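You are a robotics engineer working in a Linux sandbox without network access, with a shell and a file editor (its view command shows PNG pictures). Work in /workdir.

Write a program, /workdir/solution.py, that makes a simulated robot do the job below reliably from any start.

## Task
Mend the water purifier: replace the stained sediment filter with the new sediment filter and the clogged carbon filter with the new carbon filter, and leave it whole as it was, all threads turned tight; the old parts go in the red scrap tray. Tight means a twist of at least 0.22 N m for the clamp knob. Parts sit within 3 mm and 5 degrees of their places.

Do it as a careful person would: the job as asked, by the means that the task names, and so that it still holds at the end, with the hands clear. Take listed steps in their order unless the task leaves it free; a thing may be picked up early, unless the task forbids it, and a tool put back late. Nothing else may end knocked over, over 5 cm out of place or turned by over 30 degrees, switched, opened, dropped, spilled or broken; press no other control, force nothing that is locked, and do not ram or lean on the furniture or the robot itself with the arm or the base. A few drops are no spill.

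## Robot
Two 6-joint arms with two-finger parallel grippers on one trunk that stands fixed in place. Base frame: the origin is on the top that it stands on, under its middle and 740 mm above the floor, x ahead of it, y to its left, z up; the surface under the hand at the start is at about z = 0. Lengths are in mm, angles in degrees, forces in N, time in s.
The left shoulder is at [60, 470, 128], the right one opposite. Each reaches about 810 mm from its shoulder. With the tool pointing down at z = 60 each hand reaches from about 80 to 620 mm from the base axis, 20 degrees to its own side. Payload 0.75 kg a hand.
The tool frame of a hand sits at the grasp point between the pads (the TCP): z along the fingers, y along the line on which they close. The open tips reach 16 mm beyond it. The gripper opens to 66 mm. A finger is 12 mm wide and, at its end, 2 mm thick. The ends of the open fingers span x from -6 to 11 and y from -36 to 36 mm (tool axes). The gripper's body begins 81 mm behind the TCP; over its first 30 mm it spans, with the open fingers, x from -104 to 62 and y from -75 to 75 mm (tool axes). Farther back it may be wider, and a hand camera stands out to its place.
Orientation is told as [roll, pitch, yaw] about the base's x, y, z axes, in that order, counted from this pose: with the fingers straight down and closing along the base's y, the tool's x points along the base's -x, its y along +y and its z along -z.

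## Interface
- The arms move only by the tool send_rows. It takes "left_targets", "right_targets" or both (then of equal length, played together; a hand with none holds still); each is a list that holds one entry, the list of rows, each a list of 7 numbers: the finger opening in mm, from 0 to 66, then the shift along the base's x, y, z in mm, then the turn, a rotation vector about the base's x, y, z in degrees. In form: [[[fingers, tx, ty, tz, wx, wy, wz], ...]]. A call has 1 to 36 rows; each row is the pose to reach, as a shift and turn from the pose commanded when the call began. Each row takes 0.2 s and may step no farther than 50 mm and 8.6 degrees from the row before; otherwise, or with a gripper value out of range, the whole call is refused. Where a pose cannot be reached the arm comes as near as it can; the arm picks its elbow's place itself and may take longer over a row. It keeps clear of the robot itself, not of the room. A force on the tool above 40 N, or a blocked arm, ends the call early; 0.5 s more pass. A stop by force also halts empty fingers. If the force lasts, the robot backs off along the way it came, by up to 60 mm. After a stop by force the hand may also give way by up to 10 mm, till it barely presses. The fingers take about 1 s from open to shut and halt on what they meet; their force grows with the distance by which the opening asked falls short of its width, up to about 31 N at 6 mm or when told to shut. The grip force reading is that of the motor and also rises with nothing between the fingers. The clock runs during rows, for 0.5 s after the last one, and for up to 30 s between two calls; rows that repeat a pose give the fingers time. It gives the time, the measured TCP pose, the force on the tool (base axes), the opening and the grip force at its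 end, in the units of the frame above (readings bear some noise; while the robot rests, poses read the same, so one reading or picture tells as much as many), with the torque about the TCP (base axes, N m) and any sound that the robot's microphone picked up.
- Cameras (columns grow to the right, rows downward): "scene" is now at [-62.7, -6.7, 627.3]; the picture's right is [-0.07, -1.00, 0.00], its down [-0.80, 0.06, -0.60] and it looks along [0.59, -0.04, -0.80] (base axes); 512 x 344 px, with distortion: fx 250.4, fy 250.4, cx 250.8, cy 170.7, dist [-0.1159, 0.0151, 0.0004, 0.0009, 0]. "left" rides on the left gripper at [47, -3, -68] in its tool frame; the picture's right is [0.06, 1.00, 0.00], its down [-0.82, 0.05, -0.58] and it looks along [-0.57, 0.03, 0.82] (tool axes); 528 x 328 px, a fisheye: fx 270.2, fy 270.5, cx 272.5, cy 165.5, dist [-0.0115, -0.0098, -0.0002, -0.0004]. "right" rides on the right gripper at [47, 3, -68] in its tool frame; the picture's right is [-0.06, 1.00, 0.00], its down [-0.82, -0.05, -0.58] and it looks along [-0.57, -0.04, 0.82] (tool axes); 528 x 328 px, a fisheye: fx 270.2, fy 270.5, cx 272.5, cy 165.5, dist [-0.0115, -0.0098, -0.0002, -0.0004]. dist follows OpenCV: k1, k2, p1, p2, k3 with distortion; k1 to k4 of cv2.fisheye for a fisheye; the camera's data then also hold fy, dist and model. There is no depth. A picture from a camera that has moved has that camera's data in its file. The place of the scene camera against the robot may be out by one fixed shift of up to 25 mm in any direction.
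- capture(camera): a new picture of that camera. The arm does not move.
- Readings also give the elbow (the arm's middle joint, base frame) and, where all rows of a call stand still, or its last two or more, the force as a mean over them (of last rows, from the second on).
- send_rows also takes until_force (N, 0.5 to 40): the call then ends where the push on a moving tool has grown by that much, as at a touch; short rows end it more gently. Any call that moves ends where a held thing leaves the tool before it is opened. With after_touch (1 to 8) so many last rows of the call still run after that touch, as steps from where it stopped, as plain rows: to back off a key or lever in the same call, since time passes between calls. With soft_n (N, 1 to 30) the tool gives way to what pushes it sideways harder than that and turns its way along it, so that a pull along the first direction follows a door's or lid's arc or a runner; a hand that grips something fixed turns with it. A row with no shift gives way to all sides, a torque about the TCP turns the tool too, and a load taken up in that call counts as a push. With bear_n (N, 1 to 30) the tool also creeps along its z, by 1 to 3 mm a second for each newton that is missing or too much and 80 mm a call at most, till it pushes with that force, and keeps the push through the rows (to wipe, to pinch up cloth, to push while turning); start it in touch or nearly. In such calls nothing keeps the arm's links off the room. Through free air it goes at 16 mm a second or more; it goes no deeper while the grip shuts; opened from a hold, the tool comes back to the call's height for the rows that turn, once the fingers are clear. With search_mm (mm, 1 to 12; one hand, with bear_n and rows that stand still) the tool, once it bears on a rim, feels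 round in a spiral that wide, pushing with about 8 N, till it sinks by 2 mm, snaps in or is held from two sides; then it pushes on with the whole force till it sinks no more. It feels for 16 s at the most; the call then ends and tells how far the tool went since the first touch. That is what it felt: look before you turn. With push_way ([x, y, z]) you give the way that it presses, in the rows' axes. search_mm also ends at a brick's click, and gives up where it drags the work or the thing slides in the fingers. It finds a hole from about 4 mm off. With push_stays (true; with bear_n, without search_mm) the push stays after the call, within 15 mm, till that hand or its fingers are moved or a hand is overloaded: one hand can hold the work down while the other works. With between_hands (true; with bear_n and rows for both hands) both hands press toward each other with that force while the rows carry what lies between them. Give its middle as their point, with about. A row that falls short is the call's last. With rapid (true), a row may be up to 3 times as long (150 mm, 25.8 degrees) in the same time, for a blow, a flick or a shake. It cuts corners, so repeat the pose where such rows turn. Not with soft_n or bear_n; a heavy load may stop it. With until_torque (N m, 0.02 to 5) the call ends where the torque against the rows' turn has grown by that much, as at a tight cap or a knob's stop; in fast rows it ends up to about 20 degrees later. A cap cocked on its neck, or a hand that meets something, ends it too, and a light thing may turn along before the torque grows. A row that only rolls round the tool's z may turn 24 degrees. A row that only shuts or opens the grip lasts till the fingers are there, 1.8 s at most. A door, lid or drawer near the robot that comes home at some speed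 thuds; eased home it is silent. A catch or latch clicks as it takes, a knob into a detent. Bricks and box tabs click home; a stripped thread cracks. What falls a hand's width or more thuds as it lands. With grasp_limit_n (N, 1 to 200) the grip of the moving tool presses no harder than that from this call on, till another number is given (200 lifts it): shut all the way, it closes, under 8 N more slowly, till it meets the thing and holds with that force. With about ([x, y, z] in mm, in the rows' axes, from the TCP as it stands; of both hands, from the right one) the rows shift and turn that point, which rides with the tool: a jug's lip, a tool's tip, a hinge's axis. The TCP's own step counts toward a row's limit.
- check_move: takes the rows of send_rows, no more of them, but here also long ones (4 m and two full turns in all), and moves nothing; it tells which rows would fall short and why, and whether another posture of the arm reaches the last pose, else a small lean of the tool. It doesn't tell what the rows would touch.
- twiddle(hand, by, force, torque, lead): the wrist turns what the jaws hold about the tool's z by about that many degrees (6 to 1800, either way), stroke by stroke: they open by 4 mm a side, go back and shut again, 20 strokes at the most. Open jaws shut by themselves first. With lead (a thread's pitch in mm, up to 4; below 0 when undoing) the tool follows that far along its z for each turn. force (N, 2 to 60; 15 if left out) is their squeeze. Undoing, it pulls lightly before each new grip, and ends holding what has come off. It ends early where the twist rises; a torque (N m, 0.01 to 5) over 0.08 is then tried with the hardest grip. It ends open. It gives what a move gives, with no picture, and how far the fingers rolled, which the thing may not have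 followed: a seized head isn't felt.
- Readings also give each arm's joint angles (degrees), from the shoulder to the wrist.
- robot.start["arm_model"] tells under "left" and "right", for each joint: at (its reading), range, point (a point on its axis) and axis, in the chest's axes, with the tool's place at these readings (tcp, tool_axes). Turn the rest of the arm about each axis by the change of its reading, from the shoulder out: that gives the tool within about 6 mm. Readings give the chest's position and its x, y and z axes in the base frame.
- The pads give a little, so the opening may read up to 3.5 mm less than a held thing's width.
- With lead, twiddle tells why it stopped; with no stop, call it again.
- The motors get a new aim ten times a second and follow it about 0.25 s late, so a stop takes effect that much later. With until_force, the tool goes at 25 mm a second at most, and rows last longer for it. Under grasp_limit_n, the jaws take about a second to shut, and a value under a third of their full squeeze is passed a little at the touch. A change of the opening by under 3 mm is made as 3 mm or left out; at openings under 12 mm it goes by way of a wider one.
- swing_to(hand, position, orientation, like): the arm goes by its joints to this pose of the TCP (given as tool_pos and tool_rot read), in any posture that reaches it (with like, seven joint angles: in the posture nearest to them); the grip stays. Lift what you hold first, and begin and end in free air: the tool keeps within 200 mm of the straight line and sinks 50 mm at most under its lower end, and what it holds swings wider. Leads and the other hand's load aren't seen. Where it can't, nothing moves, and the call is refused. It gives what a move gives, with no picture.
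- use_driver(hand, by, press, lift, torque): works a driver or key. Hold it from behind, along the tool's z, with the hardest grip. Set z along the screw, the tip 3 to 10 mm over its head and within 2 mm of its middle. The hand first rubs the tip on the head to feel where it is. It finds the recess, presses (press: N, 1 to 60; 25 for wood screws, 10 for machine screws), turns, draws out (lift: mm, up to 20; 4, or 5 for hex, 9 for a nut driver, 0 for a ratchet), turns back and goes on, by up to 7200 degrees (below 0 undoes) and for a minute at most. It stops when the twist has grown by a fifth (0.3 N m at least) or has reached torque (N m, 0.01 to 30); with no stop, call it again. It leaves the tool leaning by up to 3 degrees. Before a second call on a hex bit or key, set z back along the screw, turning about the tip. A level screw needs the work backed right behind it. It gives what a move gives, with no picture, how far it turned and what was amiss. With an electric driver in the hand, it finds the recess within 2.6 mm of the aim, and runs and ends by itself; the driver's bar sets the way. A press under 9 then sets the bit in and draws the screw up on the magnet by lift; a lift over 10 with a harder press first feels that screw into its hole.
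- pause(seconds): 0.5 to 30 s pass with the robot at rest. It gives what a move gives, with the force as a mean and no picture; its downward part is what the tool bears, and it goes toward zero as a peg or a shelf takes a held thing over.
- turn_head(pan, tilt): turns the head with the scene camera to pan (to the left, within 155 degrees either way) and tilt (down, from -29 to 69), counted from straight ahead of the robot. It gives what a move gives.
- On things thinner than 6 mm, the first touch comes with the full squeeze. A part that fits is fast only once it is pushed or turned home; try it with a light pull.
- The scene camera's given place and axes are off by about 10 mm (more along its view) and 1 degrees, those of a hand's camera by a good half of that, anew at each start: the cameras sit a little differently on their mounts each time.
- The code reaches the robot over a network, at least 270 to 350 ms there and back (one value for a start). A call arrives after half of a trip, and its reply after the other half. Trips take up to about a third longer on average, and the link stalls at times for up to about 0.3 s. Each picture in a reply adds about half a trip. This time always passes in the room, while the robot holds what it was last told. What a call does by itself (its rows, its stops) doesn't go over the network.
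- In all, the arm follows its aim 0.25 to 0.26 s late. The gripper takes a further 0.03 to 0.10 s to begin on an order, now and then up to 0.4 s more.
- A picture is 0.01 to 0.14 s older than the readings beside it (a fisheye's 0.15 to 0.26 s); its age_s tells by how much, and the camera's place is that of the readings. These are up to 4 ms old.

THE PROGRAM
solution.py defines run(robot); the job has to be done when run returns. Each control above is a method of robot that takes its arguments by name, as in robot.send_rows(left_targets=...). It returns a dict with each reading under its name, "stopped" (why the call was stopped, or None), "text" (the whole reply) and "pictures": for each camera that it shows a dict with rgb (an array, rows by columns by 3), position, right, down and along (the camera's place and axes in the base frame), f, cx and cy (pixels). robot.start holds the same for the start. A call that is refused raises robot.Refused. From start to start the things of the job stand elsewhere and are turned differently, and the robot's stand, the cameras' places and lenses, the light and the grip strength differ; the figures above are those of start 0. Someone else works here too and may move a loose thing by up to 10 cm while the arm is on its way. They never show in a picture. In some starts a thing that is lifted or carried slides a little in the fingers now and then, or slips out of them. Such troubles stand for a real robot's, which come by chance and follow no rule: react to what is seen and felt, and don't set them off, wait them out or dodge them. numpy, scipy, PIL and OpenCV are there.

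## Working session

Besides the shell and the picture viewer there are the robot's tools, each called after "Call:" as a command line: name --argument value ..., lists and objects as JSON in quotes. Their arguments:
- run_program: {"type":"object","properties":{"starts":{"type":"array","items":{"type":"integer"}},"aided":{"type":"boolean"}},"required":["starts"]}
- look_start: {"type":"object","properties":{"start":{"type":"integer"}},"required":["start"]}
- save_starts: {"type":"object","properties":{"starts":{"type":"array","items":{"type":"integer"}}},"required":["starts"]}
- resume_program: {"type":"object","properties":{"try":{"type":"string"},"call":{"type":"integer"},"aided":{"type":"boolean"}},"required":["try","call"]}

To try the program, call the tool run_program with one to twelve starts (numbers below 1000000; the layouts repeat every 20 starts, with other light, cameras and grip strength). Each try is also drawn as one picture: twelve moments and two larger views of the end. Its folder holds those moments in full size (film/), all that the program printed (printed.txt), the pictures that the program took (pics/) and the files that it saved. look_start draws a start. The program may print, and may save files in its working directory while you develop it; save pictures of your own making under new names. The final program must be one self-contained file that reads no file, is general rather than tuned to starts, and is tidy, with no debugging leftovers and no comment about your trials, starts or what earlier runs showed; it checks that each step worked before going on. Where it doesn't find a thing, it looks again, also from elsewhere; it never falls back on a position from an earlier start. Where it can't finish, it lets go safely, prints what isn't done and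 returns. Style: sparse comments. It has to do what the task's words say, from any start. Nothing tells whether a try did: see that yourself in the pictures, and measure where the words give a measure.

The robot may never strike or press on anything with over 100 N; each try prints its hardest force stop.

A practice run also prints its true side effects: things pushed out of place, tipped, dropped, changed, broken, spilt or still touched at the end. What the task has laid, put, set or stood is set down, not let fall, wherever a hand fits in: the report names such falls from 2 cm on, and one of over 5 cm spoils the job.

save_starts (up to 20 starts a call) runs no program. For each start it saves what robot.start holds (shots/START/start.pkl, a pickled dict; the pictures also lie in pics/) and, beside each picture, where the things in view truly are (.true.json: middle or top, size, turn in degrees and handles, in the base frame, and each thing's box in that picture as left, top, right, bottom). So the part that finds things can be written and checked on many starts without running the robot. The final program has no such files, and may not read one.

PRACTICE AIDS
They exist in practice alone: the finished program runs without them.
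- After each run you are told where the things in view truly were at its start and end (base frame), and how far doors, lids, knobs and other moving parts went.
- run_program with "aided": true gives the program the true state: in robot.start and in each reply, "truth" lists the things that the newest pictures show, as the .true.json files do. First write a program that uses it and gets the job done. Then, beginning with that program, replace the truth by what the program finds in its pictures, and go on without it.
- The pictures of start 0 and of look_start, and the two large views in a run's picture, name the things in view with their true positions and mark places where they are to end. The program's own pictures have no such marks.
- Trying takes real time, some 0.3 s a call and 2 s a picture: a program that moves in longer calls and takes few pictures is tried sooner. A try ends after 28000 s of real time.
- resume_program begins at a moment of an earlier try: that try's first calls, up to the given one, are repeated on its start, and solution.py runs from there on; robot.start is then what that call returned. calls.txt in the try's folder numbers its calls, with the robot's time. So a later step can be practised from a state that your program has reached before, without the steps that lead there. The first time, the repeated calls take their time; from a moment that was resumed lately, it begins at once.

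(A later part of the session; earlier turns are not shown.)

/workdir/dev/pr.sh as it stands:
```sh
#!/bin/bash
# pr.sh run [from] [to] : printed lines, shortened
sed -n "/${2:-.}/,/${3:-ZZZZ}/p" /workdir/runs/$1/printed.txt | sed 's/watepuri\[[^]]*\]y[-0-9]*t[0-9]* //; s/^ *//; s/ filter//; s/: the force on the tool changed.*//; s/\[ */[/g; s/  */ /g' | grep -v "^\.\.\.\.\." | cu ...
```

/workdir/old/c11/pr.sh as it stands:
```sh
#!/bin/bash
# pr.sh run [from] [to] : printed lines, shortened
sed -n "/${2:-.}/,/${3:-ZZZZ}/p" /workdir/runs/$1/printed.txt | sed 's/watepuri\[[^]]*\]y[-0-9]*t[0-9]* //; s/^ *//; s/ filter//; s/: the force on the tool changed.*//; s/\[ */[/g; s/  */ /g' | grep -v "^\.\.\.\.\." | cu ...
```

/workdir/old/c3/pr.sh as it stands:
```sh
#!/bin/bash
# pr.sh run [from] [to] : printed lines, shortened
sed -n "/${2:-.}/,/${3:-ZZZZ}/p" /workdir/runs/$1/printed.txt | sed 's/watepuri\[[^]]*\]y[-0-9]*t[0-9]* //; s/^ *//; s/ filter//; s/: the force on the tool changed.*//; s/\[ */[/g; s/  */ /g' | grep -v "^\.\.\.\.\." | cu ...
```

```bash
cd /workdir && cat dev/p4_parts.py dev/p5_hand.py dev/p6_a_search.py
```

```text
# ---------------------------------------------------------------- the parts

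def circle(radius, z, n=8):
    return Cylinder(radius, z, z).rim(z, n)[0]


def square(half, z):
    return np.array([[x, y, z] for x in (-half, 0, half) for y in (-half, 0, half) if x or y], float)


def ring(radius, z):
    return Cylinder(radius, z, z, edges='top', solid=False)


def filter_model(tint):
    spots = np.vstack([circle(5, 100, 4), circle(12, 100), circle(12, 0), *(circle(22, z, 5) for z in (35, 60))])
    return Model([Cylinder(22, 3, 97, edges='side foot back'), Cylinder(19.5, 0, 100, edges='top'), ring(22, 76), ring(22, 86)],
                 [(tint, spots)], 0, [ring(19.5, 0), ring(22, 14), ring(22, 24)])


def tray_model(tint, height):
    spots = np.vstack([square(30, 4), square(58, 4), Box(70, 0, height - 3).corners()[1::2]])
    return Model([Box(75, 0, height, edges='top', solid=False, chamfer=16)], [(tint, spots)], 90)


SOCKETS = {'sediment': np.array([-38.0, -38, 26]), 'carbon': np.array([38.0, -38, 26]),
           'membrane': np.array([38.0, 38, 26]), 'mineral': np.array([-38.0, 38, 26])}
COVER = Model([Box(75, 0, 56.5), Cylinder(17, 63, 76.25, edges='top side')],
              [('blue', np.vstack([circle(4, 78, 4), circle(11, 78, 12)])),
               ('white', np.vstack([square(35, 56.5), square(66, 56.5), square(75, 28), square(35, 0), square(70, 0)]))], 90, hollow=True)
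COVER_OUTLINE = Model([Box(74.6, 0, 53.5, edges='back side foot'), COVER.shapes[1]], [], 90)
HEAD = Model([Box(70, 7, 13, edges='top foot'), Cylinder(20.5, 13, 33), ring(4.6, 33),
              *(Cylinder(27.75, 0, 7, at[:2], '', False) for at in SOCKETS.values())],
             [('grey', np.vstack([circle(14, 33, 4), *(square(half, z) for half in (45, 64) for z in (7, 13))]))], 90,
             [ring(4.6, 7), *(Cylinder(radius, 0, 7, at[:2], edges, False) for at in SOCKETS.values()
                              for radius, edges in ((27.75, 'front'), (23, 'back')))])
KNOB = Model([Cylinder(18, 4, 21, edges='top side'), ring(4.2, 21), Cylinder(11, 0, 4, edges='')],
             [('dark', np.vstack([circle(7, 21, 5), circle(13, 21, 10), circle(18, 12), circle(14, 4)]))], 0,
             [ring(18, 4), ring(4.2, 0), Cylinder(11, 0, 4, edges='front')])

HEAD_SEAT, KNOB_SEAT, COVER_SEAT = Z * 119, Z * 152, Z * 125
PITCH, THREAD, SWEEP, TWIST = 1.25, 7.5, 330.0, 0.3
STROKE = PITCH * SWEEP / 360
BASE = Box(74.5, 0, 26, edges='top', chamfer=8)
TAP, TAP_ON_ANY_SIDE = Box((32, 14), 0, 125, (100, 0), '', False), [Box(half, 0, 125, (0, 0), '', False) for half in ((132, 14), (14, 132))]
ROD = Cylinder(4, 26, 164.5, edges='top side')
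CLOSED_BODY = Model([BASE, *TAP_ON_ANY_SIDE, ROD, Box(56, 26, 126, edges='')], [('white', square(69, 26))], 90)
STRIPPED_BODY = Model([*CLOSED_BODY.shapes[:-1], *(Cylinder(22, 26, 126, at[:2], 'top') for at in SOCKETS.values())],
                      CLOSED_BODY.spots, 90)
OPEN_BODY = Model([BASE, TAP, ROD, *(Cylinder(27.75, 26, 37.5, at[:2], edges='top') for at in SOCKETS.values())],
                  [('white', square(69, 26))], 360)
FILTER_TOP = Model([ring(19.5, 100)], [], 0)

ROBOT = [Cylinder(55, 0, 45), Cylinder(32, 0, 700), *(Cylinder(72, 0, 700, at[:2]) for at in SHOULDER.values())]
ROBOT_FEET = [ROBOT[0], *(Cylinder(80, 0, 100, at[:2]) for at in SHOULDER.values())]
PAD = np.array([2.5, 0, 13])


def off_robot(points):
    return np.min([np.maximum(shape.gap(points), points[..., 2] - shape.z1).min(-1) for shape in ROBOT], 0)


def crowding(hand, tools):
    """By how much the arm comes too near the robot's mast, or the wrist too near the shoulder's axis, on the way to these poses."""
    wrists, drawn_back = (tools[:, :2, 3] - tools[:, :2, 2] * (WRIST_TO_TCP + by) for by in (0, 80))
    off_mast = norm(np.linspace(SHOULDER[hand][:2], wrists, 24), axis=-1).min(0)
    off_shoulder = norm(np.linspace(wrists, drawn_back, 4) - SHOULDER[hand][:2], axis=-1).min(0)
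    return np.maximum(85 - off_mast, 0) + np.maximum(125 - off_shoulder, 0)


def holding(point, yaw, tilt):
    """The tool pose with the pads at a point."""
    return pose(point, pointing(yaw, tilt)) @ pose(-PAD)


YAWS = np.arange(0, 360, 15)
TURNS = np.array([upright(0, 0, 0, yaw) for yaw in YAWS])
HOLDS = np.array([[holding((0, 0, 0), yaw, tilt) for tilt in range(-40, 53, 4)] for yaw in YAWS])


class Grip:
    """Tool poses, in a thing's frame, that put the pads where it is width across. Drawn back by over, the hand is clear.

    The grip suits a thing that leans by about lean.
    """

    def __init__(self, holds, width, over, lean=0):
        self.holds, self.width, self.over, self.lean = holds, width, over, lean
        self.opening = np.clip(width + 20, 40, 66)


def under_grip(point, width, over, tilt):
    """A grip from below that closes toward the thing's axis: on any of four sides or, on the axis, any way round."""
    across = [upright(*point, heading(point) + way) @ FLIP for way in (90, -90)]
    holds = np.array([holding((0, 0, 0), 0, lean) for lean in steps(tilt, 4)])
    turns = TURNS[::6] if any(point[:2]) else TURNS[:12]
    return Grip(np.array([turn @ T @ holds for turn in turns for T in across]), width, over, 180)


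SIDE_GRIP = Grip(np.array([[holding(Z * 42, yaw, tilt) for tilt in range(74, 111, 4)] for yaw in range(-30, 31, 10)]), 44, 22, 90)


class Thing:
    """Something on the table. The pads take it at the height contact; depth frees it from its seat.

    When it is astray it may lean by about one of leans, and the grip fallen may be the only one left.
    """

    def __init__(self, name, own, contact=0, width=0, depth=0, leans=(0, 28, 58, 90), fallen=SIDE_GRIP):
        self.name, self.own, self.contact, self.depth, self.leans = name, own, contact, depth, leans
        self.top, self.fallen = Grip(pose(Z * contact) @ HOLDS, width, own.height - contact), fallen
        self.pose, self.astray = upright(300, 0), False
        self.parts, self.views, self.missed = {}, {}, []

    @property
    def model(self):
        if self.astray:
            return self.own.whole()
        return functools.reduce(lambda model, part: model.joined(part.own, self.parts[part][:3, 3]), self.parts, self.own)

    @property
    def summit(self):
        return self.model.summit(self.pose)


# ---------------------------------------------------------------- the hands

LENS = np.array([47.0, 0, -68])
SIGHT = rot(-Y * 22) @ Z
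SLACK, SPARE = 12.0, 18.0
AWKWARD, RELAY = 60.0, 9.0
MEETING = np.array([260.0, 0, 330])


class Trouble(Exception):
    pass


def jaws(opening):
    return np.array([(x, side * (opening / 2 + y), 16 - back) for back in range(0, 90, 14) for side in (1, -1)
                     for x in (-3 - 0.36 * back, 10 + 0.18 * back) for y in (0, min(3 + back / 2, 42))])


def bite(grip):
    """Points in the space that the finger tips sweep as they close."""
    across = np.outer((0.5, -0.5), np.linspace(grip.width, grip.opening, 3))
    return np.array(list(itertools.product((-3, 3.5, 10), across.flat, (2, 16))))


def hull(opening):
    """Points on the outside of the fingers, the gripper's body and the camera, in the tool frame."""
    body = itertools.product(np.linspace(-104, 62, 7), np.linspace(-75, 75, 7), [-81])
    return np.array([*jaws(opening), *body, *itertools.product((35, 66), (-20, 0, 20), [-60])])


class Hand:
    """One arm. Its pose is the reading, corrected by what its camera has shown of level things."""

    def __init__(self, robot, name, readings):
        self.robot, self.name, self.readings = robot, name, readings
        self.side = 1 if name == 'left' else -1
        self.opening = 66.0
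        self.held, self.grip, self.grasp = None, None, np.eye(4)
        self.skew = np.eye(3)
        self.rise = 0.0
        self.aim = DOWN if norm(rotvec(DOWN @ self.reading[:3, :3].T)) < 3 else self.reading[:3, :3]
        self.mount = inv(Picture(robot.start['pictures'][name]).pose) @ self.reading

    def read(self, key):
        return np.asarray(self.readings[f'{self.name}_{key}'], float)

    def call(self, control, **arguments):
        reply = getattr(self.robot, control)(**arguments)
        self.readings.update(reply)
        return reply

    @property
    def reading(self):
        return pose(self.read('tool_pos'), Rotation.from_euler('xyz', self.read('tool_rot'), degrees=True).as_matrix() @ DOWN)

    @property
    def width(self):
        return float(self.read('gripper_width'))

    @property
    def spin(self):
        """The wrist's roll about the tool's z."""
        return -self.side * self.read('joint angles')[6]

    @property
    def outside(self):
        """Points on the hand and its load, in the tool frame."""
        load = [shape.corners() * [share, share, 1] for shape in self.held.own.shapes for share in (1, 0.6, 0.2)]
        return np.vstack([hull(self.width), apply(self.grasp, np.vstack(load))])

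    def about_wrist(self, T, skew, rise):
        wrist = T[:3, 3] - T[:3, 2] * WRIST_TO_TCP
        swing = rot(Z * bearing(self.name, wrist))
        R = swing @ skew @ swing.T @ T[:3, :3]
        return pose(wrist + R[:, 2] * WRIST_TO_TCP + Z * rise, R)

    @property
    def pose(self):
        return self.about_wrist(self.reading, self.skew, self.rise)

    def level(self, seen, height):
        """Correct the pose by a level thing at a known height, seen at this pose in the tool frame."""
        T = self.reading
        swing = rot(Z * bearing(self.name, T[:3, 3] - T[:3, 2] * WRIST_TO_TCP))
        self.skew = swing.T @ align((T @ seen)[:3, 2], Z) @ swing
        self.rise += height - (self.pose @ seen)[2, 3]

    def send(self, path, **options):
        """Play tool poses as rows. The command keeps the lead that it now has over the reading."""
        now = self.reading
        swing = rot(Z * bearing(self.name, now[:3, 3]))
        lead = swing.T @ self.aim @ now[:3, :3].T @ swing
        rows, aims = [], []
        for T in path:
            T = self.about_wrist(T, self.skew.T, -self.rise)
            swing = rot(Z * bearing(self.name, T[:3, 3]))
            aims.append(swing @ lead @ swing.T @ T[:3, :3])
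            turn = rotvec(aims[-1] @ self.aim.T)
            if rows and norm(turn) > 1 and norm(turn - rows[-1][4:]) > 180:
                turn = turn - 360 * unit(turn)
            rows.append([self.opening, *(T[:3, 3] - now[:3, 3]), *turn])
        reply = self.call('send_rows', **{f'{self.name}_targets': [np.round(rows, 3).tolist()]}, **options)
        short = re.search(r'out of reach.*?row (\d+)', reply['text'])
        now, aim = self.reading, aims[int(short[1]) - 1 if short else -1]
        if 'now the measured' in (reply['stopped'] or ''):
            aim = now[:3, :3]
        elif reply['stopped'] or norm(rotvec(aim @ now[:3, :3].T)) > 4:
            aim = swing @ lead @ swing.T @ now[:3, :3]
        self.aim = aim
        if self.held and ('left the tool' in (reply['stopped'] or '') or self.width < max(self.grip.width - 12, 2.5)):
            thing, self.held = self.held, None
            thing.pose, thing.astray = self.pose @ self.grasp, True
            raise Trouble(f'the {thing.name} slipped out of the fingers')
        return reply

    def roll(self, target, by, climb=0.0, rate=20.0, **options):
        """Turn about the tool's own axis, starting from the pose target."""
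        n = int(np.ceil(abs(by) / rate))
        shares = [*(np.arange(1, n + 1) / n), 1.0]
        return self.send([shifted(target, Z * climb * s) @ pose(R=rot(Z * by * s)) for s in shares], **options)

    def way(self, stations, step):
        """Rows through these poses, slower at both ends."""
        legs = list(zip([self.pose, *stations], stations))
        turn = lambda A, B: 5 * max(norm(difference(between(self.name, A, B, s), between(self.name, A, B, s + 0.2))[3:]) for s in (0, 0.8))
        marks = np.cumsum([0] + [max(norm(B[:3, 3] - A[:3, 3]) / step, turn(A, B) / 7, 0.01) for A, B in legs])
        n = int(np.ceil(1.3 * marks[-1]))
        shares = np.arange(1, n + 1) / n
        places = np.interp(shares - 0.3 * np.sin(2 * np.pi * shares) / (2 * np.pi), marks / marks[-1], range(len(marks)))
        return [between(self.name, *legs[int(at)], at % 1) for at in np.minimum(places, len(legs) - 1e-6)]

    def shaken(self, path, sizes):
        """The path with each joint shaken a little, which frees it from its friction."""
        shakes = np.outer(sizes * (-1) ** np.arange(len(path)), [1, 1, -1, 1, -1, 1])
        angles = [joints(self.name, T) for T in path]
        return [T @ inv(tool_at(self.name, q)) @ tool_at(self.name, q + shake) for T, q, shake in zip(path, angles, shakes)]

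    def go(self, target, step=25.0, shake=False, via=()):
        path = self.way([*via, target], step) + (self.shaken([target] * 12, np.linspace(0.9, 0.1, 12)) if shake else []) + [target]
        while path:
            if self.send(path[:36])['stopped']:
                raise Trouble(f'the {self.name} hand met something')
            if norm((self.pose - path[:36][-1])[:3, 3]) > 70:
                raise Trouble(f'the {self.name} hand cannot reach so far')
            path = self.way(path[36:37], step) + path[37:] if path[36:] else []

    def settle(self, target, within, tries, step=25.0):
        for _ in range(tries):
            off = target[:3, 3] - self.pose[:3, 3]
            if norm(off * [1, 1, 0.25]) < within and norm(difference(self.pose, target)[3:]) < within:
                break
            self.go(shifted(target, -Z * np.clip(0.25 * off[2], -2, 2)), step, shake=True)

    def fingers(self, opening):
        self.opening = float(opening)
        return self.send([self.pose] * 3)

    def release(self):
        grip, self.held, self.grip = self.grip, None, None
        self.fingers(grip.opening)
        self.go(self.pose @ pose(-Z * (grip.over + 25)), 8)

    def reachable(self, T):
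        """The pose, drawn back toward the shoulder as far as the arm's span and its wrist ask."""
        back = -(rot(Z * bearing(self.name, T[:3, 3])) @ X)
        for _ in range(60):
            if in_reach(self.name, T, SPARE - 1):
                break
            T = shifted(T, 5 * back)
        return T

    def travel(self, target, height):
        """Up to a safe height, across, and down to the target."""
        start = self.pose
        for T in (shifted(T, Z * max(height - T[2, 3], 0)) for T in (start, target)):
            if min(norm(difference(T, end)) for end in (start, target)) > 8:
                self.go(self.reachable(T), 32)
        self.go(target, 32 if target[2, 3] > height - 8 else 20)

    def tilt_for(self, point, yaw):
        """The least tilt with which the pads reach a point."""
        for tilt in range(50):
            if slack(self.name, holding(point, yaw, tilt)) > SLACK:
                return tilt
        return 90

    def viewpoint(self, point, distance):
        for tilt in range(0 if norm((point - SHOULDER[self.name])[:2]) > 190 else -24, 60, 2):
            R = pointing(bearing(self.name, point), tilt)
            T = pose(point - R @ (LENS + distance * SIGHT), R)
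            if in_reach(self.name, T, SPARE):
                break
        return T

    def picture(self):
        picture = Picture(self.robot.capture(camera=self.name)['pictures'][self.name])
        hide_fingers(picture, self.mount, self.width)
        return picture

    def calibrate(self):
        """Find how the camera sits against the fingers; before another background, if they are hard to see."""
        fits = []
        for _ in range(4):
            picture = Picture(self.robot.capture(camera=self.name)['pictures'][self.name])
            fits.append(find_fingers(picture, inv(picture.pose) @ self.reading, self.width))
            self.mount, share = max(fits, key=lambda fit: fit[1])
            if share > 0.86:
                return
            self.go(self.pose @ pose(R=rot(Z * 20 * self.side)))
        if share < 0.75:
            raise Trouble(f'the {self.name} camera cannot make out its fingers')

    def measure(self, picture, thing, guess, radius, lift, turn):
        model, camera = thing.model, self.mount @ inv(self.pose)
        if not thing.astray:
            return locate(picture, model, camera, guess, radius, lift, turn, 4 if model.period and not self.held else 1.5)
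        middle = apply(guess, model.middle)
        facing = turned(align(Z, inv(camera)[:3, 3] - middle), middle)
        return locate(picture, model, camera @ facing, inv(facing) @ guess, radius, lift, turn, 1.5 if model.squat else 8)

    def look(self, thing, radius=12, lift=6, turn=4, picture=None):
        """Measure a thing near its last place. Tells whether it is there."""
        picture = picture or self.picture()
        if self.held:
            hide_shapes(picture, self.held.own.shapes, self.mount @ self.grasp)
        T, share, tint = self.measure(picture, thing, thing.pose, radius, lift, turn)
        seen = inv(self.mount) @ T
        enough = 0.68 if tint < 0.45 else 0.38 if thing.astray and radius < 20 else 0.5
        found = share > enough and (thing.astray or lean_of(self.pose @ seen) < 8)
        if found and thing.astray:
            self.rise += thing.own.sunk(self.pose @ seen)
            thing.pose = self.pose @ seen
        elif found:
            self.adopt(thing, seen)
        return found

    def adopt(self, thing, seen):
        """Note where a standing thing is, given its pose in the tool frame."""
        self.level(seen, thing.pose[2, 3])
        T = self.pose @ seen
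        thing.pose = upright(*T[:3, 3], yaw_of(T))
        thing.views[self.name] = thing.pose, self.skew, self.rise

    def recall(self, thing):
        """Take up again what this hand last measured at a thing."""
        if self.name in thing.views:
            thing.pose, self.skew, self.rise = thing.views[self.name]

    def inspect(self, picture=None):
        """Measure how the held thing sits in the fingers. Tells whether it could be seen."""
        picture = picture or self.picture()
        model = self.held.own
        spread = [5, 5, 8, 6, 6, 6 if model.period else 0.01]
        for swings, enough in (((0, -4, 4), 0.45), ((-9, 9, -14, 14, -19, 19), 0.55)):
            guesses = [self.mount @ pose(Z * slid) @ turned(rot(Y * swing), PAD) @ self.grasp for slid in (0, 5) for swing in swings]
            T, share, _ = max((refine(picture, model.edges, guess, guess, spread) for guess in guesses), key=lambda fit: fit[1])
            if share > enough:
                self.grasp = inv(self.mount) @ T
                return True
        return False

# ---------------------------------------------------------------- stray things

class Lead(collections.namedtuple('Lead', 'pose credit support doubt')):
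    """How a stray thing may lie. The credit sums all pictures; the support is that of the best close one."""

    @property
    def worth(self):
        return self.credit + self.support - self.doubt


class Search:
    def __init__(self, table, thing):
        self.table, self.thing, self.model, self.lost = table, thing, thing.model, thing.summit
        self.seat = (table.purifier.pose @ table.seats[thing])[:3, 3]
        self.zone = Box(2.8 * self.model.radius, 132, 132 + self.model.height) if self.seat[2] > 90 else Box(110, 26, 126)
        self.views, self.leads = [], []

    def masked(self, picture, camera):
        """The picture with only the tints of the bare table, and with only those round the thing's seat."""
        low, top = copy.copy(picture), copy.copy(picture)
        hide_shapes(low, ROBOT_FEET, camera)
        for other in self.table.standing:
            hide_shapes(low, [shape for shape in other.model.shapes if shape.solid and shape.z1 > 10], camera @ other.pose)
        hide_shapes(top, [self.zone], camera @ self.table.purifier.pose)
        return [picture.altered(tints=np.where(shown, picture.tints, UNKNOWN)) for shown in (low.clear, ~top.clear)]

    def doubt(self, T):
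        """Grows if the thing would lie inside a solid or the table, hang in the air, have gone far, or be where it was missed."""
        ground = lambda points: np.max([top * (gap < 3) for gap, top in self.table.gaps(points, solid=True)], 0)
        points, summit = apply(T, np.vstack([points for _, points in self.model.spots])), self.model.summit(T)
        buried = (points[:, 2] < ground(points) - 12) | (off_robot(points[:, None]) < -12)
        lowest = apply(T, self.model.corners)[:, 2].min()
        afloat = np.clip((max(lowest - ground(summit), 2 - lowest) - 20) / 25, 0, 1)
        missed = sum(norm(summit - place) < 45 for place in self.thing.missed)
        return buried.mean() + afloat + max(norm((summit - self.lost)[:2]) - 150, 0) / 1000 + missed / 2

    def weigh(self, view, T, radius):
        camera, low, high = view
        if norm(apply(camera @ T, self.model.middle)) < self.model.radius + self.model.height / 2 + radius:
            return Lead(T, 0, 0, self.doubt(T))
        picture = high if apply(T, self.model.corners)[:, 2].min() > 0.68 * self.zone.z0 else low
        if radius:
            T = sweep(coarse(picture, self.model, camera @ T), self.model, camera, T, radius, 0, 0, 1)[0][1]
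        T, credit = appraise(picture, self.model, camera @ T)
        T = self.model.levelled(inv(camera) @ T)
        return Lead(T, credit, max(credit * picture.fisheye, 0), self.doubt(T))

    def guesses(self, view, place, radius, lift):
        """Rough poses that suit a view: on the table round a place, and on the purifier."""
        camera, low, high = view
        model, grounds = self.model, [(low, place * [1, 1, 0], radius, lift, self.thing.leans)]
        if norm((self.seat - place)[:2]) < radius + 60:
            grounds.append((high, self.seat, 90, 20, (0, 15) if model.period else self.thing.leans))
        for picture, foot, radius, lift, leans in grounds:
            for lean in leans:
                T, turn = model.stance(foot, lean), 90 if lean == 90 and not model.period else 180
                small = coarse(suited(picture, model, camera @ T), model, camera @ T, 18 if model.squat else 24)
                yield from (guess for _, guess in sweep(small, model, camera, T, radius, lift, turn, 3))

    def best(self, leads, count):
        """The best leads, but only a few for any one place."""
        kept = []
        for lead in sorted(leads, key=lambda lead: -lead.worth):
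            if sum(norm(self.model.summit(lead.pose) - self.model.summit(other.pose)) < 45 for other in kept) < 4:
                kept.append(lead)
        return kept[:count]

    def add(self, picture, camera, place, radius, lift):
        view, leads = (camera, *self.masked(picture, camera)), []
        for old in self.leads:
            new = self.weigh(view, old.pose, 25)
            leads.append((new if new.credit - new.doubt > old.support - old.doubt else old)._replace(credit=old.credit + new.credit))
        for new in self.best([self.weigh(view, T, 0) for T in self.guesses(view, place, radius, lift)], 7):
            leads.append(new._replace(credit=new.credit + sum(self.weigh(other, new.pose, 25).credit for other in self.views)))
        self.views.append(view)
        self.leads = self.best(leads, 12)

    def way_up(self, T):
        """A round thing looks much the same from both ends, and its plain top fits even where the sole is up."""
        credit = lambda end: max(self.weigh(view, end, 25).credit for view in self.views[2:]) - 0.06 * end[2, 2]
        return T if self.model.period else max(self.model.ends(T), key=credit)
```

```bash
cd /workdir && grep -n "def ends" -A12 dev/p3_fit.py dev/p1_geom.py; grep -n "def levelled" -A12 dev/p3_fit.py; grep -n "def stance" -A12 dev/p3_fit.py;  W=190 dev/pr.sh 105_start148 | grep -v '^$' | head -75 | tail -45; cat dev/dbg.py | head -120
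```

```text
dev/p3_fit.py:103:    def ends(self, T):
dev/p3_fit.py-104-        """The pose, and the same place with the ends swapped."""
dev/p3_fit.py-105-        return [T, T @ pose(Z * self.height) @ FLIP]
dev/p3_fit.py-106-
dev/p3_fit.py-107-    def levelled(self, T):
dev/p3_fit.py-108-        """The lean of a squat thing hardly shows, so it is taken to lie flat or on its side."""
dev/p3_fit.py-109-        z = T[:3, 2]
dev/p3_fit.py-110-        axis = unit(z * Z if abs(z[2]) > 0.7 else z - z * Z)
dev/p3_fit.py-111-        return turned(align(z, axis), apply(T, self.middle)) @ T if self.squat else T
dev/p3_fit.py-112-
dev/p3_fit.py-113-    def summit(self, T):
dev/p3_fit.py-114-        return np.array([*apply(T, self.middle)[:2], apply(T, self.corners)[:, 2].max()])
dev/p3_fit.py-115-
107:    def levelled(self, T):
108-        """The lean of a squat thing hardly shows, so it is taken to lie flat or on its side."""
109-        z = T[:3, 2]
110-        axis = unit(z * Z if abs(z[2]) > 0.7 else z - z * Z)
111-        return turned(align(z, axis), apply(T, self.middle)) @ T if self.squat else T
112-
113-    def summit(self, T):
114-        return np.array([*apply(T, self.middle)[:2], apply(T, self.corners)[:, 2].max()])
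115-
116-    def sunk(self, T):
117-        """How far it is to be raised to rest on the table, unless it seems to lie on something."""
118-        lowest = apply(T, self.corners)[:, 2].min()
119-        return -lowest if lowest < 10 else 0.0
98:    def stance(self, foot, lean):
99-        """The pose in which it rests over a point, leaning by so much."""
100-        R = rot(Y * lean)
101-        return pose(foot - R @ self.middle * [1, 1, 0] - Z * (self.corners @ R[2]).min(), R)
102-
103-    def ends(self, T):
104-        """The pose, and the same place with the ends swapped."""
105-        return [T, T @ pose(Z * self.height) @ FLIP]
106-
107-    def levelled(self, T):
108-        """The lean of a squat thing hardly shows, so it is taken to lie flat or on its side."""
109-        z = T[:3, 2]
110-        axis = unit(z * Z if abs(z[2]) > 0.7 else z - z * Z)
bear 3.8 #223 t678 right [488.7 -181. 96.6] z [7.5 4.3 -56.7] q6 7.6 F [-1. -1. 3.2] Tz 0.06 w 43.2
look #226 r stained sediment ok q0.80 c0.95 0.5s [489.7 -186.5] y-2.7 d [0.9 -5.5] skew [1.4 1.2] rise 0.5 staisedi[497, -189, 54]y-25t0
== s5 done at call 226, t=683
choose right new sediment cost 329 spin 8 lean 52 1.1s
look #231 l new sediment ok q0.80 c0.90 0.6s [336.4 325. ] y17.1 d [-4.5 4.6] skew [-1.6 -0.2] rise -0.1 newsedi[338, 330, 54]y-77t0
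choose left new sediment cost 2 spin -0 lean 0 1.0s
look #233 l new sediment ok q0.86 c0.88 0.4s [336.6 325.5] y17.1 d [0.3 0.6] skew [-1.7 -0.1] rise 0.0 newsedi[338, 330, 54]y-77t0
look #236 l new sediment ok q0.80 c0.90 0.5s [336.3 325.6] y17.1 d [-0.3 0.1] skew [-1.7 -0. ] rise -0.0 newsedi[338, 330, 54]y-77t0
look #239 l new sediment ok q0.82 c0.86 0.4s [338.7 326.2] y17.1 d [2.4 0.5] skew [-1.3 -0.6] rise -0.1 newsedi[338, 330, 54]y-77t0
close_in #239 t718 left [339.9 325.2 95.6] z [0.7 0.3 -57.3] q6 0.7 F [-1.7 1.3 -1.3] Tz 0.00 w 63.9
seize #240 t721 left [340. 325.2 95.8] z [0.7 0.3 -57.3] q6 0.7 F [-1.3 1.4 0.4] Tz 0.02 w 42.9
lift #241 t723 left [338.1 326. 113.2] z [-0.3 0.8 -57.3] q6 0.7 F [1.3 -0.2 -6.1] Tz 0.03 w 42.9
ROUTE #242 new sediment room 8 robot 40 slack 199 top 125 fwd 338
STOP 242 stopped in row 5 (left hand): the held thing left the tool; the commanded pose is now the measured one
SLIP 242 new sediment at [301.3 271.4 35.6] t=729 stopped in row 5 (left hand): the held thing left the tool; w 0.0
Trying to fit the new sediment: the new sediment filter slipped out of the fingers.
== trouble done at call 242, t=729
hunt #247 37s at [302. 272. 136.] 0.68/0.00/0.0 [378. 348. 40.] l45 | 0.65/0.00/0.0 [371. 342. 44.] l38 | 0.58/0.00/0.0 [337. 317. 52.] l1 newsedi[333, 325, 54]y-73t0
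hunt #247 41s at [302. 272. 136.] 1.37/0.00/0.0 [376. 347. 43.] l45 | 1.37/0.00/0.0 [379. 349. 39.] l45 | 1.31/0.00/0.0 [371. 342. 44.] l38 newsedi[333, 325, 54]y-73t0
hunt #250 13s at [376. 347. 92.] 1.75/0.46/0.0 [334. 321. 54.] l1 | 1.74/0.46/0.0 [334. 321. 54.] l1 | 1.73/0.45/0.0 [334. 321. 54.] l1 newsedi[333, 325, 54]y-73t0
SEARCH #250 99s new sediment [333.7 320.5 50.3] lean 179 newsedi[333, 325, 54]y-73t0
choose left new sediment cost 1157 spin -90 lean 140 1.2s
choose left new sediment cost 310 spin -81 lean 71 0.1s
choose right new sediment cost 1618 spin 25 lean 140 1.1s
choose right new sediment cost 679 spin 129 lean 71 0.1s
look #254 l new sediment ok q0.77 c0.98 1.1s [332.4 319.9 50.2] l179 d [-0.1 1.2 0.1 0.6 -1.5 0. ] newsedi[333, 325, 54]y-73t0
choose left new sediment cost 288 spin -82 lean 70 0.1s
Trying to fit the new sediment: the left hand has no way to take the new sediment filter.
== trouble done at call 254, t=794
hunt #257 33s at [332. 320. 100.] 0.65/0.00/0.0 [375. 349. 42.] l45 | 0.63/0.00/0.0 [372. 343. 43.] l38 | 0.57/0.00/0.0 [337. 317. 52.] l1 newsedi[333, 325, 54]y-73t0
hunt #257 36s at [332. 320. 100.] 1.31/0.00/0.0 [376. 350. 40.] l45 | 1.30/0.00/0.0 [374. 349. 42.] l45 | 1.30/0.00/0.0 [372. 342. 43.] l38 newsedi[333, 325, 54]y-73t0
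hunt #260 14s at [376. 350. 89.] 1.76/0.48/0.0 [334. 321. 53.] l1 | 1.75/0.46/0.0 [334. 321. 53.] l1 | 1.75/0.46/0.0 [334. 321. 53.] l1 newsedi[333, 325, 54]y-73t0
SEARCH #260 91s new sediment [334. 320.6 50.3] lean 179 newsedi[333, 325, 54]y-73t0
choose left new sediment cost 1155 spin -90 lean 140 1.2s
choose left new sediment cost 311 spin -81 lean 71 0.1s
choose right new sediment cost 1625 spin 25 lean 140 1.2s
choose right new sediment cost 679 spin 129 lean 71 0.1s
look #264 l new sediment ok q0.75 c0.97 1.1s [332.7 319.9 50.2] l179 d [-0.1 1. 0.1 0.2 -1.4 7.6] newsedi[333, 325, 54]y-73t0
choose left new sediment cost 288 spin -89 lean 70 0.1s
Trying to fit the new sediment: the left hand has no way to take the new sediment filter.
== trouble done at call 264, t=856
hunt #267 32s at [333. 320. 100.] 0.64/0.00/0.0 [375. 349. 42.] l45 | 0.63/0.00/0.0 [372. 343. 43.] l38 | 0.57/0.00/0.0 [337. 317. 52.] l1 newsedi[333, 325, 54]y-73t0
hunt #267 37s at [333. 320. 100.] 1.30/0.00/0.0 [372. 342. 43.] l38 | 1.30/0.00/0.0 [374. 349. 43.] l45 | 1.29/0.00/0.0 [375. 345. 39.] l38 newsedi[333, 325, 54]y-73t0
hunt #270 13s at [372. 342. 94.] 1.76/0.48/0.0 [333. 321. 54.] l0 | 1.76/0.48/0.0 [333. 321. 54.] l0 | 1.74/0.46/0.0 [334. 321. 54.] l1 newsedi[333, 325, 54]y-73t0
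SEARCH #270 92s new sediment [333.3 321. 50.1] lean 180 newsedi[333, 325, 54]y-73t0
# ---- practice scaffolding
import pickle,base64,sys,io,time
np.set_printoptions(precision=1,suppress=True,linewidth=200)
FITS=[]
class Spy:
    def __init__(s,r,n0=0):
        s.r=r; s.start=r.start; s.Refused=r.Refused; s.log=[]; s.n0=n0; s.truth={t['name']:t for t in r.start.get('truth',[])}; s.last=dict(r.start)
    def __getattr__(s,n):
        if n.startswith('__'): raise AttributeError(n)
        f=getattr(s.r,n)
        def g(**k):
            drop=n=='send_rows' and dropping(k)
            o=f(**k); s.last.update(o)
            if drop:
                s.log.append((n,k,o)); k={drop:[[[0.]*7]*3]}; o=f(**k); s.last.update(o)
            if n=='capture': s.truth={t['name']:t for t in o.get('truth',[])}
            s.log.append((n,k,o))
            if o.get('stopped'): print('      STOP',s.n,o['stopped'][:110])
            for w in ('thud','click','crack'):
                if w in o.get('text',''): print('      SOUND',s.n,[l for l in o['text'].split('\n') if w in l])
            return o
        return g
    @property
    def n(s): return s.n0+len(s.log)
    def tr(s,*names):
        return ' '.join(f"{n.split()[0][:4]}{n.split()[1][:4]}{[int(v) for v in t['centre']]}y{t.get('yaw') or 0:.0f}t{t.get('tilt')}" for n,t in s.truth.items() if any(k in n for k in names) and 'centre' in t)
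PLAN={}; SPY=None; DROPS={}; JOB=[]
def dropping(k):
    key=next(x for x in k if 'targets' in x); h=JOB[0].hands[key.split('_')[0]]
    if not h.held or not DROPS.get(h.held.name) or len(k)>1: return
    rows=np.array(k[key][0]); run=np.cumsum(norm(np.diff(rows[:,1:4],axis=0,prepend=0),axis=1)); D=DROPS[h.held.name]
    if run[-1]<D[0]: D[0]-=run[-1]; return
    i=int(np.argmax(run>=D.pop(0))); rows=np.vstack([rows,[rows[-1]]*3])[:min(i+3,36)]; rows[i:,0]=66; k[key]=[rows.tolist()]; print('   DROP',h.held.name); return key
def show(h,tag=''):
    T=h.pose
    print('   ',tag,'#%d t%.0f'%(SPY.n,h.readings['time_s']),h.name,T[:3,3],'z',T[:3,2]*57.3,'q6',h.read('joint angles')[6],'F',h.read('contact_force'),'Tz %.2f'%h.read('torque')[2],'w',h.width)
_locate=locate
LAST=[0,0]
def locate(picture,model,camera,guess,*a):
    t=time.time(); o=_locate(picture,model,camera,guess,*a); LAST[:]=o[1],o[2],time.time()-t
    FITS.append((SPY.n,picture.rgb.astype('u1'),np.packbits(picture.clear),{k:getattr(picture,k) for k in('focal','centre','dist','fisheye','pose','size')},[(type(x).__name__,vars(x)) for x in model.shapes],model.spots,model.period,camera,guess,a,tuple(o)))
    return o
_look=Hand.look
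def look(h,thing,*a,**k):
    G=thing.pose; ok=_look(h,thing,*a,**k); W=thing.pose
    key={'purifier':['cover','head','knob'] if len(thing.parts)>2 else ['head','knob','water']}.get(thing.name,[thing.name])
    print(f"      look #{SPY.n} {h.name[0]} {thing.name} {'ok' if ok else 'FAIL'} q{LAST[0]:.2f} c{LAST[1]:.2f} {LAST[2]:.1f}s",*((apply(W,thing.own.middle),'l%.0f'%lean_of(W),'d',difference(G,W)) if thing.astray else (W[:2,3],'y%.1f'%yaw_of(W),'d',W[:2,3]-G[:2,3],'skew',rotvec(h.skew)[:2],'rise %.1f'%h.rise)),SPY.tr(*key))
    return ok
Hand.look=look
_inspect=Hand.inspect
def inspect(h,*a,**k):
    ok=_inspect(h,*a,**k); W=h.pose@h.grasp
    print(f"      inspect #{SPY.n} {h.held.name} {'ok' if ok else 'FAIL'}",h.grasp[:3,3],'axis',h.grasp[:2,2]*57.3,'at',W[:3,3],'y%.1f'%yaw_of(W),SPY.tr(h.held.name))
    return ok
Hand.inspect=inspect
_spot=Table.spot
def spot(j,p,thing,*a,**k):
    o=_spot(j,p,thing,*a,**k); print(f"      spot #{SPY.n} {thing.name} {'FAIL' if o is None else 'ok'} q{LAST[0]:.2f} c{LAST[1]:.2f} {LAST[2]:.1f}s",thing.pose[:3,3],'y%.0f'%yaw_of(thing.pose),SPY.tr(thing.name)); return o
Table.spot=spot
_send=Hand.send
def send(h,*a,**k):
    th=h.held
    try: return _send(h,*a,**k)
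    except Trouble:
        print('SLIP',SPY.n,th.name,'at',th.pose[:3,3],'t=%.0f'%SPY.last['time_s'],(SPY.log[-1][2]['stopped'] or '')[:60],'w',h.width); raise
Hand.send=send
_search=Table.search
def search(j,th):
    t=time.time()
    try: _search(j,th)
    finally: print('   SEARCH #%d %.0fs'%(SPY.n,time.time()-t),th.name,apply(th.pose,th.own.middle),'lean %.0f'%lean_of(th.pose),SPY.tr(th.name))
Table.search=search
_add=Search.add
def add(s,p,cam,place,r,lift):
    t=time.time(); _add(s,p,cam,place,r,lift); th=s.thing
    pickle.dump((p.data,p.pose,np.packbits(p.clear),cam,place,r,lift,s.lost,th.name),open('hunt_%d_%d.pkl'%(SPY.n,len(s.views)),'wb'))
    cv2.imwrite('hunt_%d.png'%SPY.n,np.where(p.clear[...,None],p.rgb,p.rgb*.4)[...,::-1].astype('u1'))
    print('      hunt #%d %.0fs'%(SPY.n,time.time()-t),'at',place.round(),' | '.join('%.2f/%.2f/%.1f %s l%.0f'%(c,b,d,apply(T,th.own.middle).round(),lean_of(T)) for T,c,b,d in s.leads[:3]),SPY.tr(th.name))
Search.add=add
def _traced(name):
    f=getattr(Job,name)
    def g(j,h,*a,**k):
        o=f(j,h,*a,**k); show(h,name+(' %.1f'%o if isinstance(o,float) else '')); return o
    setattr(Job,name,g)
for _n in ('close_in','seize','bear','lift','carry'): _traced(_n)
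_guide=Job.guide
def guide(j,h,v,*a):
    G=inv(j.purifier.pose)@h.pose@h.grasp; _guide(j,h,v,*a); T=inv(j.purifier.pose)@h.pose@h.grasp; q=0; s=j.seats[h.held]; t={n.split()[-1]:v for n,v in SPY.truth.items()}; tr=''
    if 'purifier' in t and h.held.name.split()[-1] in t:
        P=t['purifier']; L=t[h.held.name.split()[-1]]; c=np.array(P['centre'])-rot(Z*P['yaw'])@[28,0,0]
        tr=((rot(-Z*P['yaw'])@(np.array(L['centre'])-c))[:2],L['centre'][2]-s[2,3]-(39 if h.held is j.cover else 16.5),'y%.0f t%d'%(wrap(L['yaw']-P['yaw']),L['tilt']))
    print('      guide #%d q%.2f'%(SPY.n,q),'guess',(G-s)[:3,3],'seen',(T-s)[:3,3],'y%.1f'%wrap(yaw_of(T)-yaw_of(s)),'lean',T[:2,2]*57.3,'true',*tr)
Job.guide=guide
_drift=drift
def drift(a,b,m,T):
    d,c=_drift(a,b,m,T); print('      CHECK #%d'%SPY.n,'head' if m is HEAD else 'cover','%.2f'%c,d,SPY.tr('head' if m is HEAD else 'cover'))
    pickle.dump((a.data,a.pose,b.data,b.pose,m is HEAD,T),open('check_%d.pkl'%SPY.n,'wb')); return d,c
import traceback,builtins
def print(*a,**k):
    builtins.print(*a,**k)
    if a and isinstance(a[0],str) and a[0].startswith('Trying') and not isinstance(sys.exc_info()[1],Trouble): builtins.print('Error',traceback.format_exc()[-900:])
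_choose=Table.choose
def choose(j,h,thing,goal):
    t=time.time(); c,g,H=_choose(j,h,thing,goal); T=j.pose_of(thing)@H
    print('      choose',h.name,thing.name,'cost %.0f spin %.0f lean %.0f %.1fs'%(c,spin_of(h.name,T),180-lean_of(T),time.time()-t)); return c,g,H
Table.choose=choose
_pinit=Picture.__init__
def pinit(p,d): _pinit(p,d); p.data=d
Picture.__init__=pinit
def unpic(d,T,c):
    p=Picture(d); p.pose=T; p.clear=np.unpackbits(c)[:p.clear.size].reshape(p.clear.shape)>0; return p
class _P(pickle.Pickler):
    def persistent_id(s,o):
        if isinstance(o,Spy): return 'robot'
        if o is SPY.readings: return 'readings'
        if isinstance(o,type) and o.__name__ in ('Job','Hand','Thing','Grip','Model','Box','Cylinder','Picture'): return 'class '+o.__name__
        if isinstance(o,Picture): return ('pic',o.data,o.pose,np.packbits(o.clear))
        if isinstance(o,Model):
            for k,v in globals().items():
                if v is o: return 'class '+k
```

```bash
cd /workdir && sed -n 118,175p dev/dbg.py; cat dev/g18.py; W=200 dev/pr.sh 104_start141 | grep -v '^$' | head -60
```

```text
        if isinstance(o,Model):
            for k,v in globals().items():
                if v is o: return 'class '+k
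class _U(pickle.Unpickler):
    def persistent_load(s,i): return unpic(*i[1:]) if isinstance(i,tuple) else SPY if i=='robot' else SPY.readings if i=='readings' else globals()[i[6:]]
def checkpoint(job,name):
    with open(f'ck_{name}_{SPY.n}.pkl','wb') as f: _P(f).dump(job)
    print(f'== {name} done at call {SPY.n}, t={SPY.last["time_s"]:.0f}')
def begin(robot):
    global SPY
    if 'STATES' in globals(): globals()['CALL0'],globals()['STATE']=STATES[min(STATES,key=lambda t:abs(t-robot.start['time_s']))]
    SPY=Spy(robot,globals().get('CALL0',0))
    if 'STATE' in globals():
        SPY.readings=dict(robot.start); JOB.append(_U(io.BytesIO(base64.b64decode(STATE))).load()); return JOB[0]
    job=Job(SPY); JOB.append(job); SPY.readings=job.hands['left'].readings; return job
def finish():
    pickle.dump([(n,k,{a:b for a,b in o.items() if a!='pictures' or KEEP or k.get('camera')=='scene'}) for n,k,o in SPY.log],open('log.pkl','wb')); pickle.dump(FITS,open('fits.pkl','wb'))
KEEP=False
_recover=Job.recover
def recover(j):
    checkpoint(j,'trouble'); _recover(j); checkpoint(j,'recovered')
Job.recover=recover
def full(job,first=0,last=99):
    try:
        for i,s in enumerate(job.steps()):
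            if i<first or i>last: continue
            DROPS.clear()
            if i in PLAN: DROPS[PLAN[i][0]]=[PLAN[i][1]]; print('PLAN',i,PLAN[i])
            if not job.attempt(*s): print('GAVE UP',s[0]); break
            checkpoint(job,'s%d'%i)
        else: print('ALL DONE')
        job.leave()
    finally: finish(); print('.'*2500)
def renew(job):
    class R:
        start={}
    H=Hand; globals()['Hand']=lambda *a:None; new=Job(R); globals()['Hand']=H
    for a,b in zip([job.cover,job.head,job.knob,*job.old.values(),*job.new.values()],[new.cover,new.head,new.knob,*new.old.values(),*new.new.values()]):
        for h in job.hands.values():
            if h.grip is a.top: h.grip=b.top
            elif h.grip and h.grip is vars(a).get('under',vars(a).get('fallen')): h.grip=b.fallen
        for k in 'own contact depth leans top fallen'.split(): setattr(a,k,getattr(b,k))
    for th in (job.purifier,job.scrap,job.spares): th.own.squat=False
    for th in (job.purifier,job.scrap,job.spares,*job.seats): th.missed=getattr(th,'missed',[])
_go=Hand.go
def go(h,target,step=25.0,shake=False,via=()):
    if h.held and len(via)>5:
        path=[h.pose]+h.way([*via,target],step); dense=np.array([between(h.name,a,b,s) for a,b in zip(path,path[1:]) for s in (0,.5)])
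        pts=h.outside@dense[:,:3,:3].transpose(0,2,1)+dense[:,None,:3,3]
        print('    ROUTE #%d %s room %.0f robot %.0f slack %.0f top %.0f fwd %.0f'%(SPY.n+1,h.held.name,JOB[0].room(pts).min(),off_robot(pts).min(),min(slack(h.name,T) for T in dense),dense[:,2,3].max(),dense[:,0,3].max()))
    return _go(h,target,step,shake,via)
Hand.go=go
def run(robot):
    job=begin(robot); full(job,FIRST,LAST_STEP)
choose left new carbon cost 12 spin 6 lean 4 1.1s
look #274 l new carbon ok q0.79 c0.75 0.7s [352.3 262.8] y0.0 d [-0.9 6.2] skew [-0.3 -2.2] rise 2.2 newcarb[346, 267, 54]y-90t0
choose left new carbon cost 12 spin 6 lean 4 1.1s
look #276 l new carbon ok q0.82 c0.75 0.5s [353.2 263.3] y0.0 d [0.8 0.4] skew [-0.7 -2.4] rise 1.0 newcarb[346, 267, 54]y-90t0
look #278 l new carbon ok q0.79 c0.75 0.5s [353.1 265.1] y0.0 d [-0.1 1.8] skew [-0.3 -2.2] rise 0.8 newcarb[346, 267, 54]y-90t0
look #280 l new carbon ok q0.75 c0.75 0.4s [353. 263.7] y0.0 d [-0.1 -1.4] skew [-0.7 -2.4] rise 0.8 newcarb[346, 267, 54]y-90t0
close_in #280 t803 left [353.8 262. 97.3] z [3.5 -2.5 -57.1] q6 5.5 F [0.3 -1.6 0.4] Tz -0.02 w 63.6
seize #281 t806 left [353.9 262.3 97.3] z [3.6 -2.4 -57.1] q6 5.5 F [0.3 -0.1 0.8] Tz 0.00 w 42.5
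lift #282 t808 left [350.7 264.8 113.2] z [2.6 -1.6 -57.2] q6 5.5 F [-0.3 0.1 -5.9] Tz 0.01 w 42.5
ROUTE #283 new carbon room 1 robot 72 slack -24 top 277 fwd 354
Trying to fit the new carbon: the left hand cannot reach so far.
== trouble done at call 283, t=821
lift #284 t822 left [227.2 -58.3 210.3] z [2.5 -4. -57.1] q6 20.4 F [-0.8 3.3 -1.2] Tz 0.06 w 42.5
ROUTE #285 new carbon room 9 robot 78 slack -2 top 275 fwd 227
carry #285 t833 left [178. 149.3 125.4] z [1. -4.6 -57.1] q6 -6.7 F [1.8 -6.6 -0.8] Tz 0.07 w 42.5
inspect #286 new carbon ok [8.6 0.3 92.5] axis [-4.1 -0.2] at [177.7 150.2 32.5] y-45.5 newcarb[168, 153, 81]y-135t1
bear 7.3 #288 t838 left [180.5 147.9 100.2] z [1.1 -5. -57.1] q6 -7.0 F [0.1 -0.8 2.1] Tz 0.03 w 42.5
bear 2.3 #289 t841 left [180.5 148. 95.2] z [1.2 -5.2 -57.1] q6 -7.0 F [-0.3 -0.6 10.1] Tz 0.04 w 42.9
bear 2.3 #290 t843 left [180.4 148.2 95.2] z [1.2 -5.2 -57.1] q6 -7.0 F [-0.6 -0.9 8. ] Tz 0.05 w 42.5
look #293 l new carbon ok q0.83 c0.81 0.5s [173.3 146.2] y-45.4 d [-7.1 -2.1] skew [-0.8 -2.8] rise 2.0 newcarb[170, 151, 50]y-135t0
look #297 l purifier ok q0.75 c0.97 2.5s [242.6 -14. ] y-52.9 d [-6.6 -0.3] skew [-0.9 -2.8] rise 3.6 filthead[15, 226, 17]y-86t0 puricove[10, -217, 39]y-14t0 clamknob[178, 261, 11]y-104t0
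== recovered done at call 298, t=857
choose right new carbon cost 18 spin -6 lean 20 1.0s
look #303 r new carbon ok q0.83 c0.76 0.8s [179.4 148.8] y-45.4 d [6.1 2.6] skew [-0.5 -2.3] rise -1.9 newcarb[170, 151, 50]y-135t0
choose right new carbon cost 18 spin -5 lean 20 1.3s
look #305 r new carbon ok q0.77 c0.74 0.5s [180. 150.1] y-45.4 d [0.6 1.3] skew [-0.8 -2.6] rise -2.8 newcarb[170, 151, 50]y-135t0
look #309 r new carbon ok q0.73 c0.88 0.4s [179.8 150.6] y-45.4 d [-0.1 0.5] skew [-0.9 -2.9] rise -2.8 newcarb[170, 151, 50]y-135t0
close_in #309 t895 right [180.2 149. 86.9] z [5.3 18.8 -53.9] q6 5.4 F [-0.3 -3.5 0. ] Tz -0.03 w 64.0
seize #310 t898 right [180.6 149.7 87.5] z [5.4 19.1 -53.8] q6 5.4 F [-0.5 5.4 0.3] Tz -0.02 w 42.9
lift #311 t900 right [180.8 148.7 112.4] z [5.5 19. -53.8] q6 5.4 F [-3.4 -12.3 -4.2] Tz -0.02 w 42.9
ROUTE #312 new carbon room 22 robot 66 slack 18 top 272 fwd 243
carry #312 t910 right [240.8 -101.1 160.4] z [15.3 13.6 -53.5] q6 32.0 F [1.6 1.6 1.3] Tz 0.00 w 42.9
look #313 r purifier ok q0.75 c0.73 2.2s [253. -10.7] y-50.5 d [0.9 -3.5] skew [-0.7 -1.9] rise 1.1 filthead[15, 226, 17]y-86t0 puricove[10, -217, 39]y-14t0 clamknob[178, 261, 11]y-104t0
inspect #316 new carbon ok [27.1 0.5 82.7] axis [-19.1 -0.4] at [251. -62.3 48.5] y-80.7 newcarb[241, -58, 97]y-169t1
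look #316 r purifier ok q0.76 c0.69 0.7s [253.2 -11.6] y-50.1 d [0.2 -0.9] skew [-0.9 -1.9] rise -0.5 filthead[15, 226, 17]y-86t0 puricove[10, -217, 39]y-14t0 clamknob[178, 261, 11]y-104t0
inspect #319 new carbon ok [26.9 0.5 82.7] axis [-18.9 -0.4] at [248.1 -63.4 49.9] y-80.1 newcarb[238, -58, 100]y-169t0
look #319 r purifier ok q0.77 c0.72 0.7s [251.4 -11.2] y-50.5 d [-1.7 0.4] skew [-0.5 -1.9] rise -0.1 filthead[15, 226, 17]y-86t0 puricove[10, -217, 39]y-14t0 clamknob[178, 261, 11]y-104t0
inspect #321 new carbon ok [27. 0.5 82.8] axis [-19. -0.4] at [245.7 -65.6 48.9] y-80.3 newcarb[237, -60, 99]y-169t0
look #321 r purifier ok q0.77 c0.78 0.7s [251.5 -10.3] y-50.7 d [0.1 0.9] skew [-0.5 -2.1] rise 0.1 filthead[15, 226, 17]y-86t0 puricove[10, -217, 39]y-14t0 clamknob[178, 261, 11]y-104t0
bear 3.2 #322 t939 right [244.9 -65.2 116.2] z [14.9 12.5 -53.9] q6 35.4 F [-0.4 0.8 0.8] Tz 0.03 w 42.9
look #325 r purifier ok q0.76 c0.81 0.7s [253.4 -9. ] y-50.6 d [1.9 1.3] skew [-0.7 -2.5] rise -1.2 filthead[15, 226, 17]y-86t0 puricove[10, -217, 39]y-14t0 clamknob[178, 261, 11]y-104t0
== s8 done at call 325, t=944
ALL DONE
```

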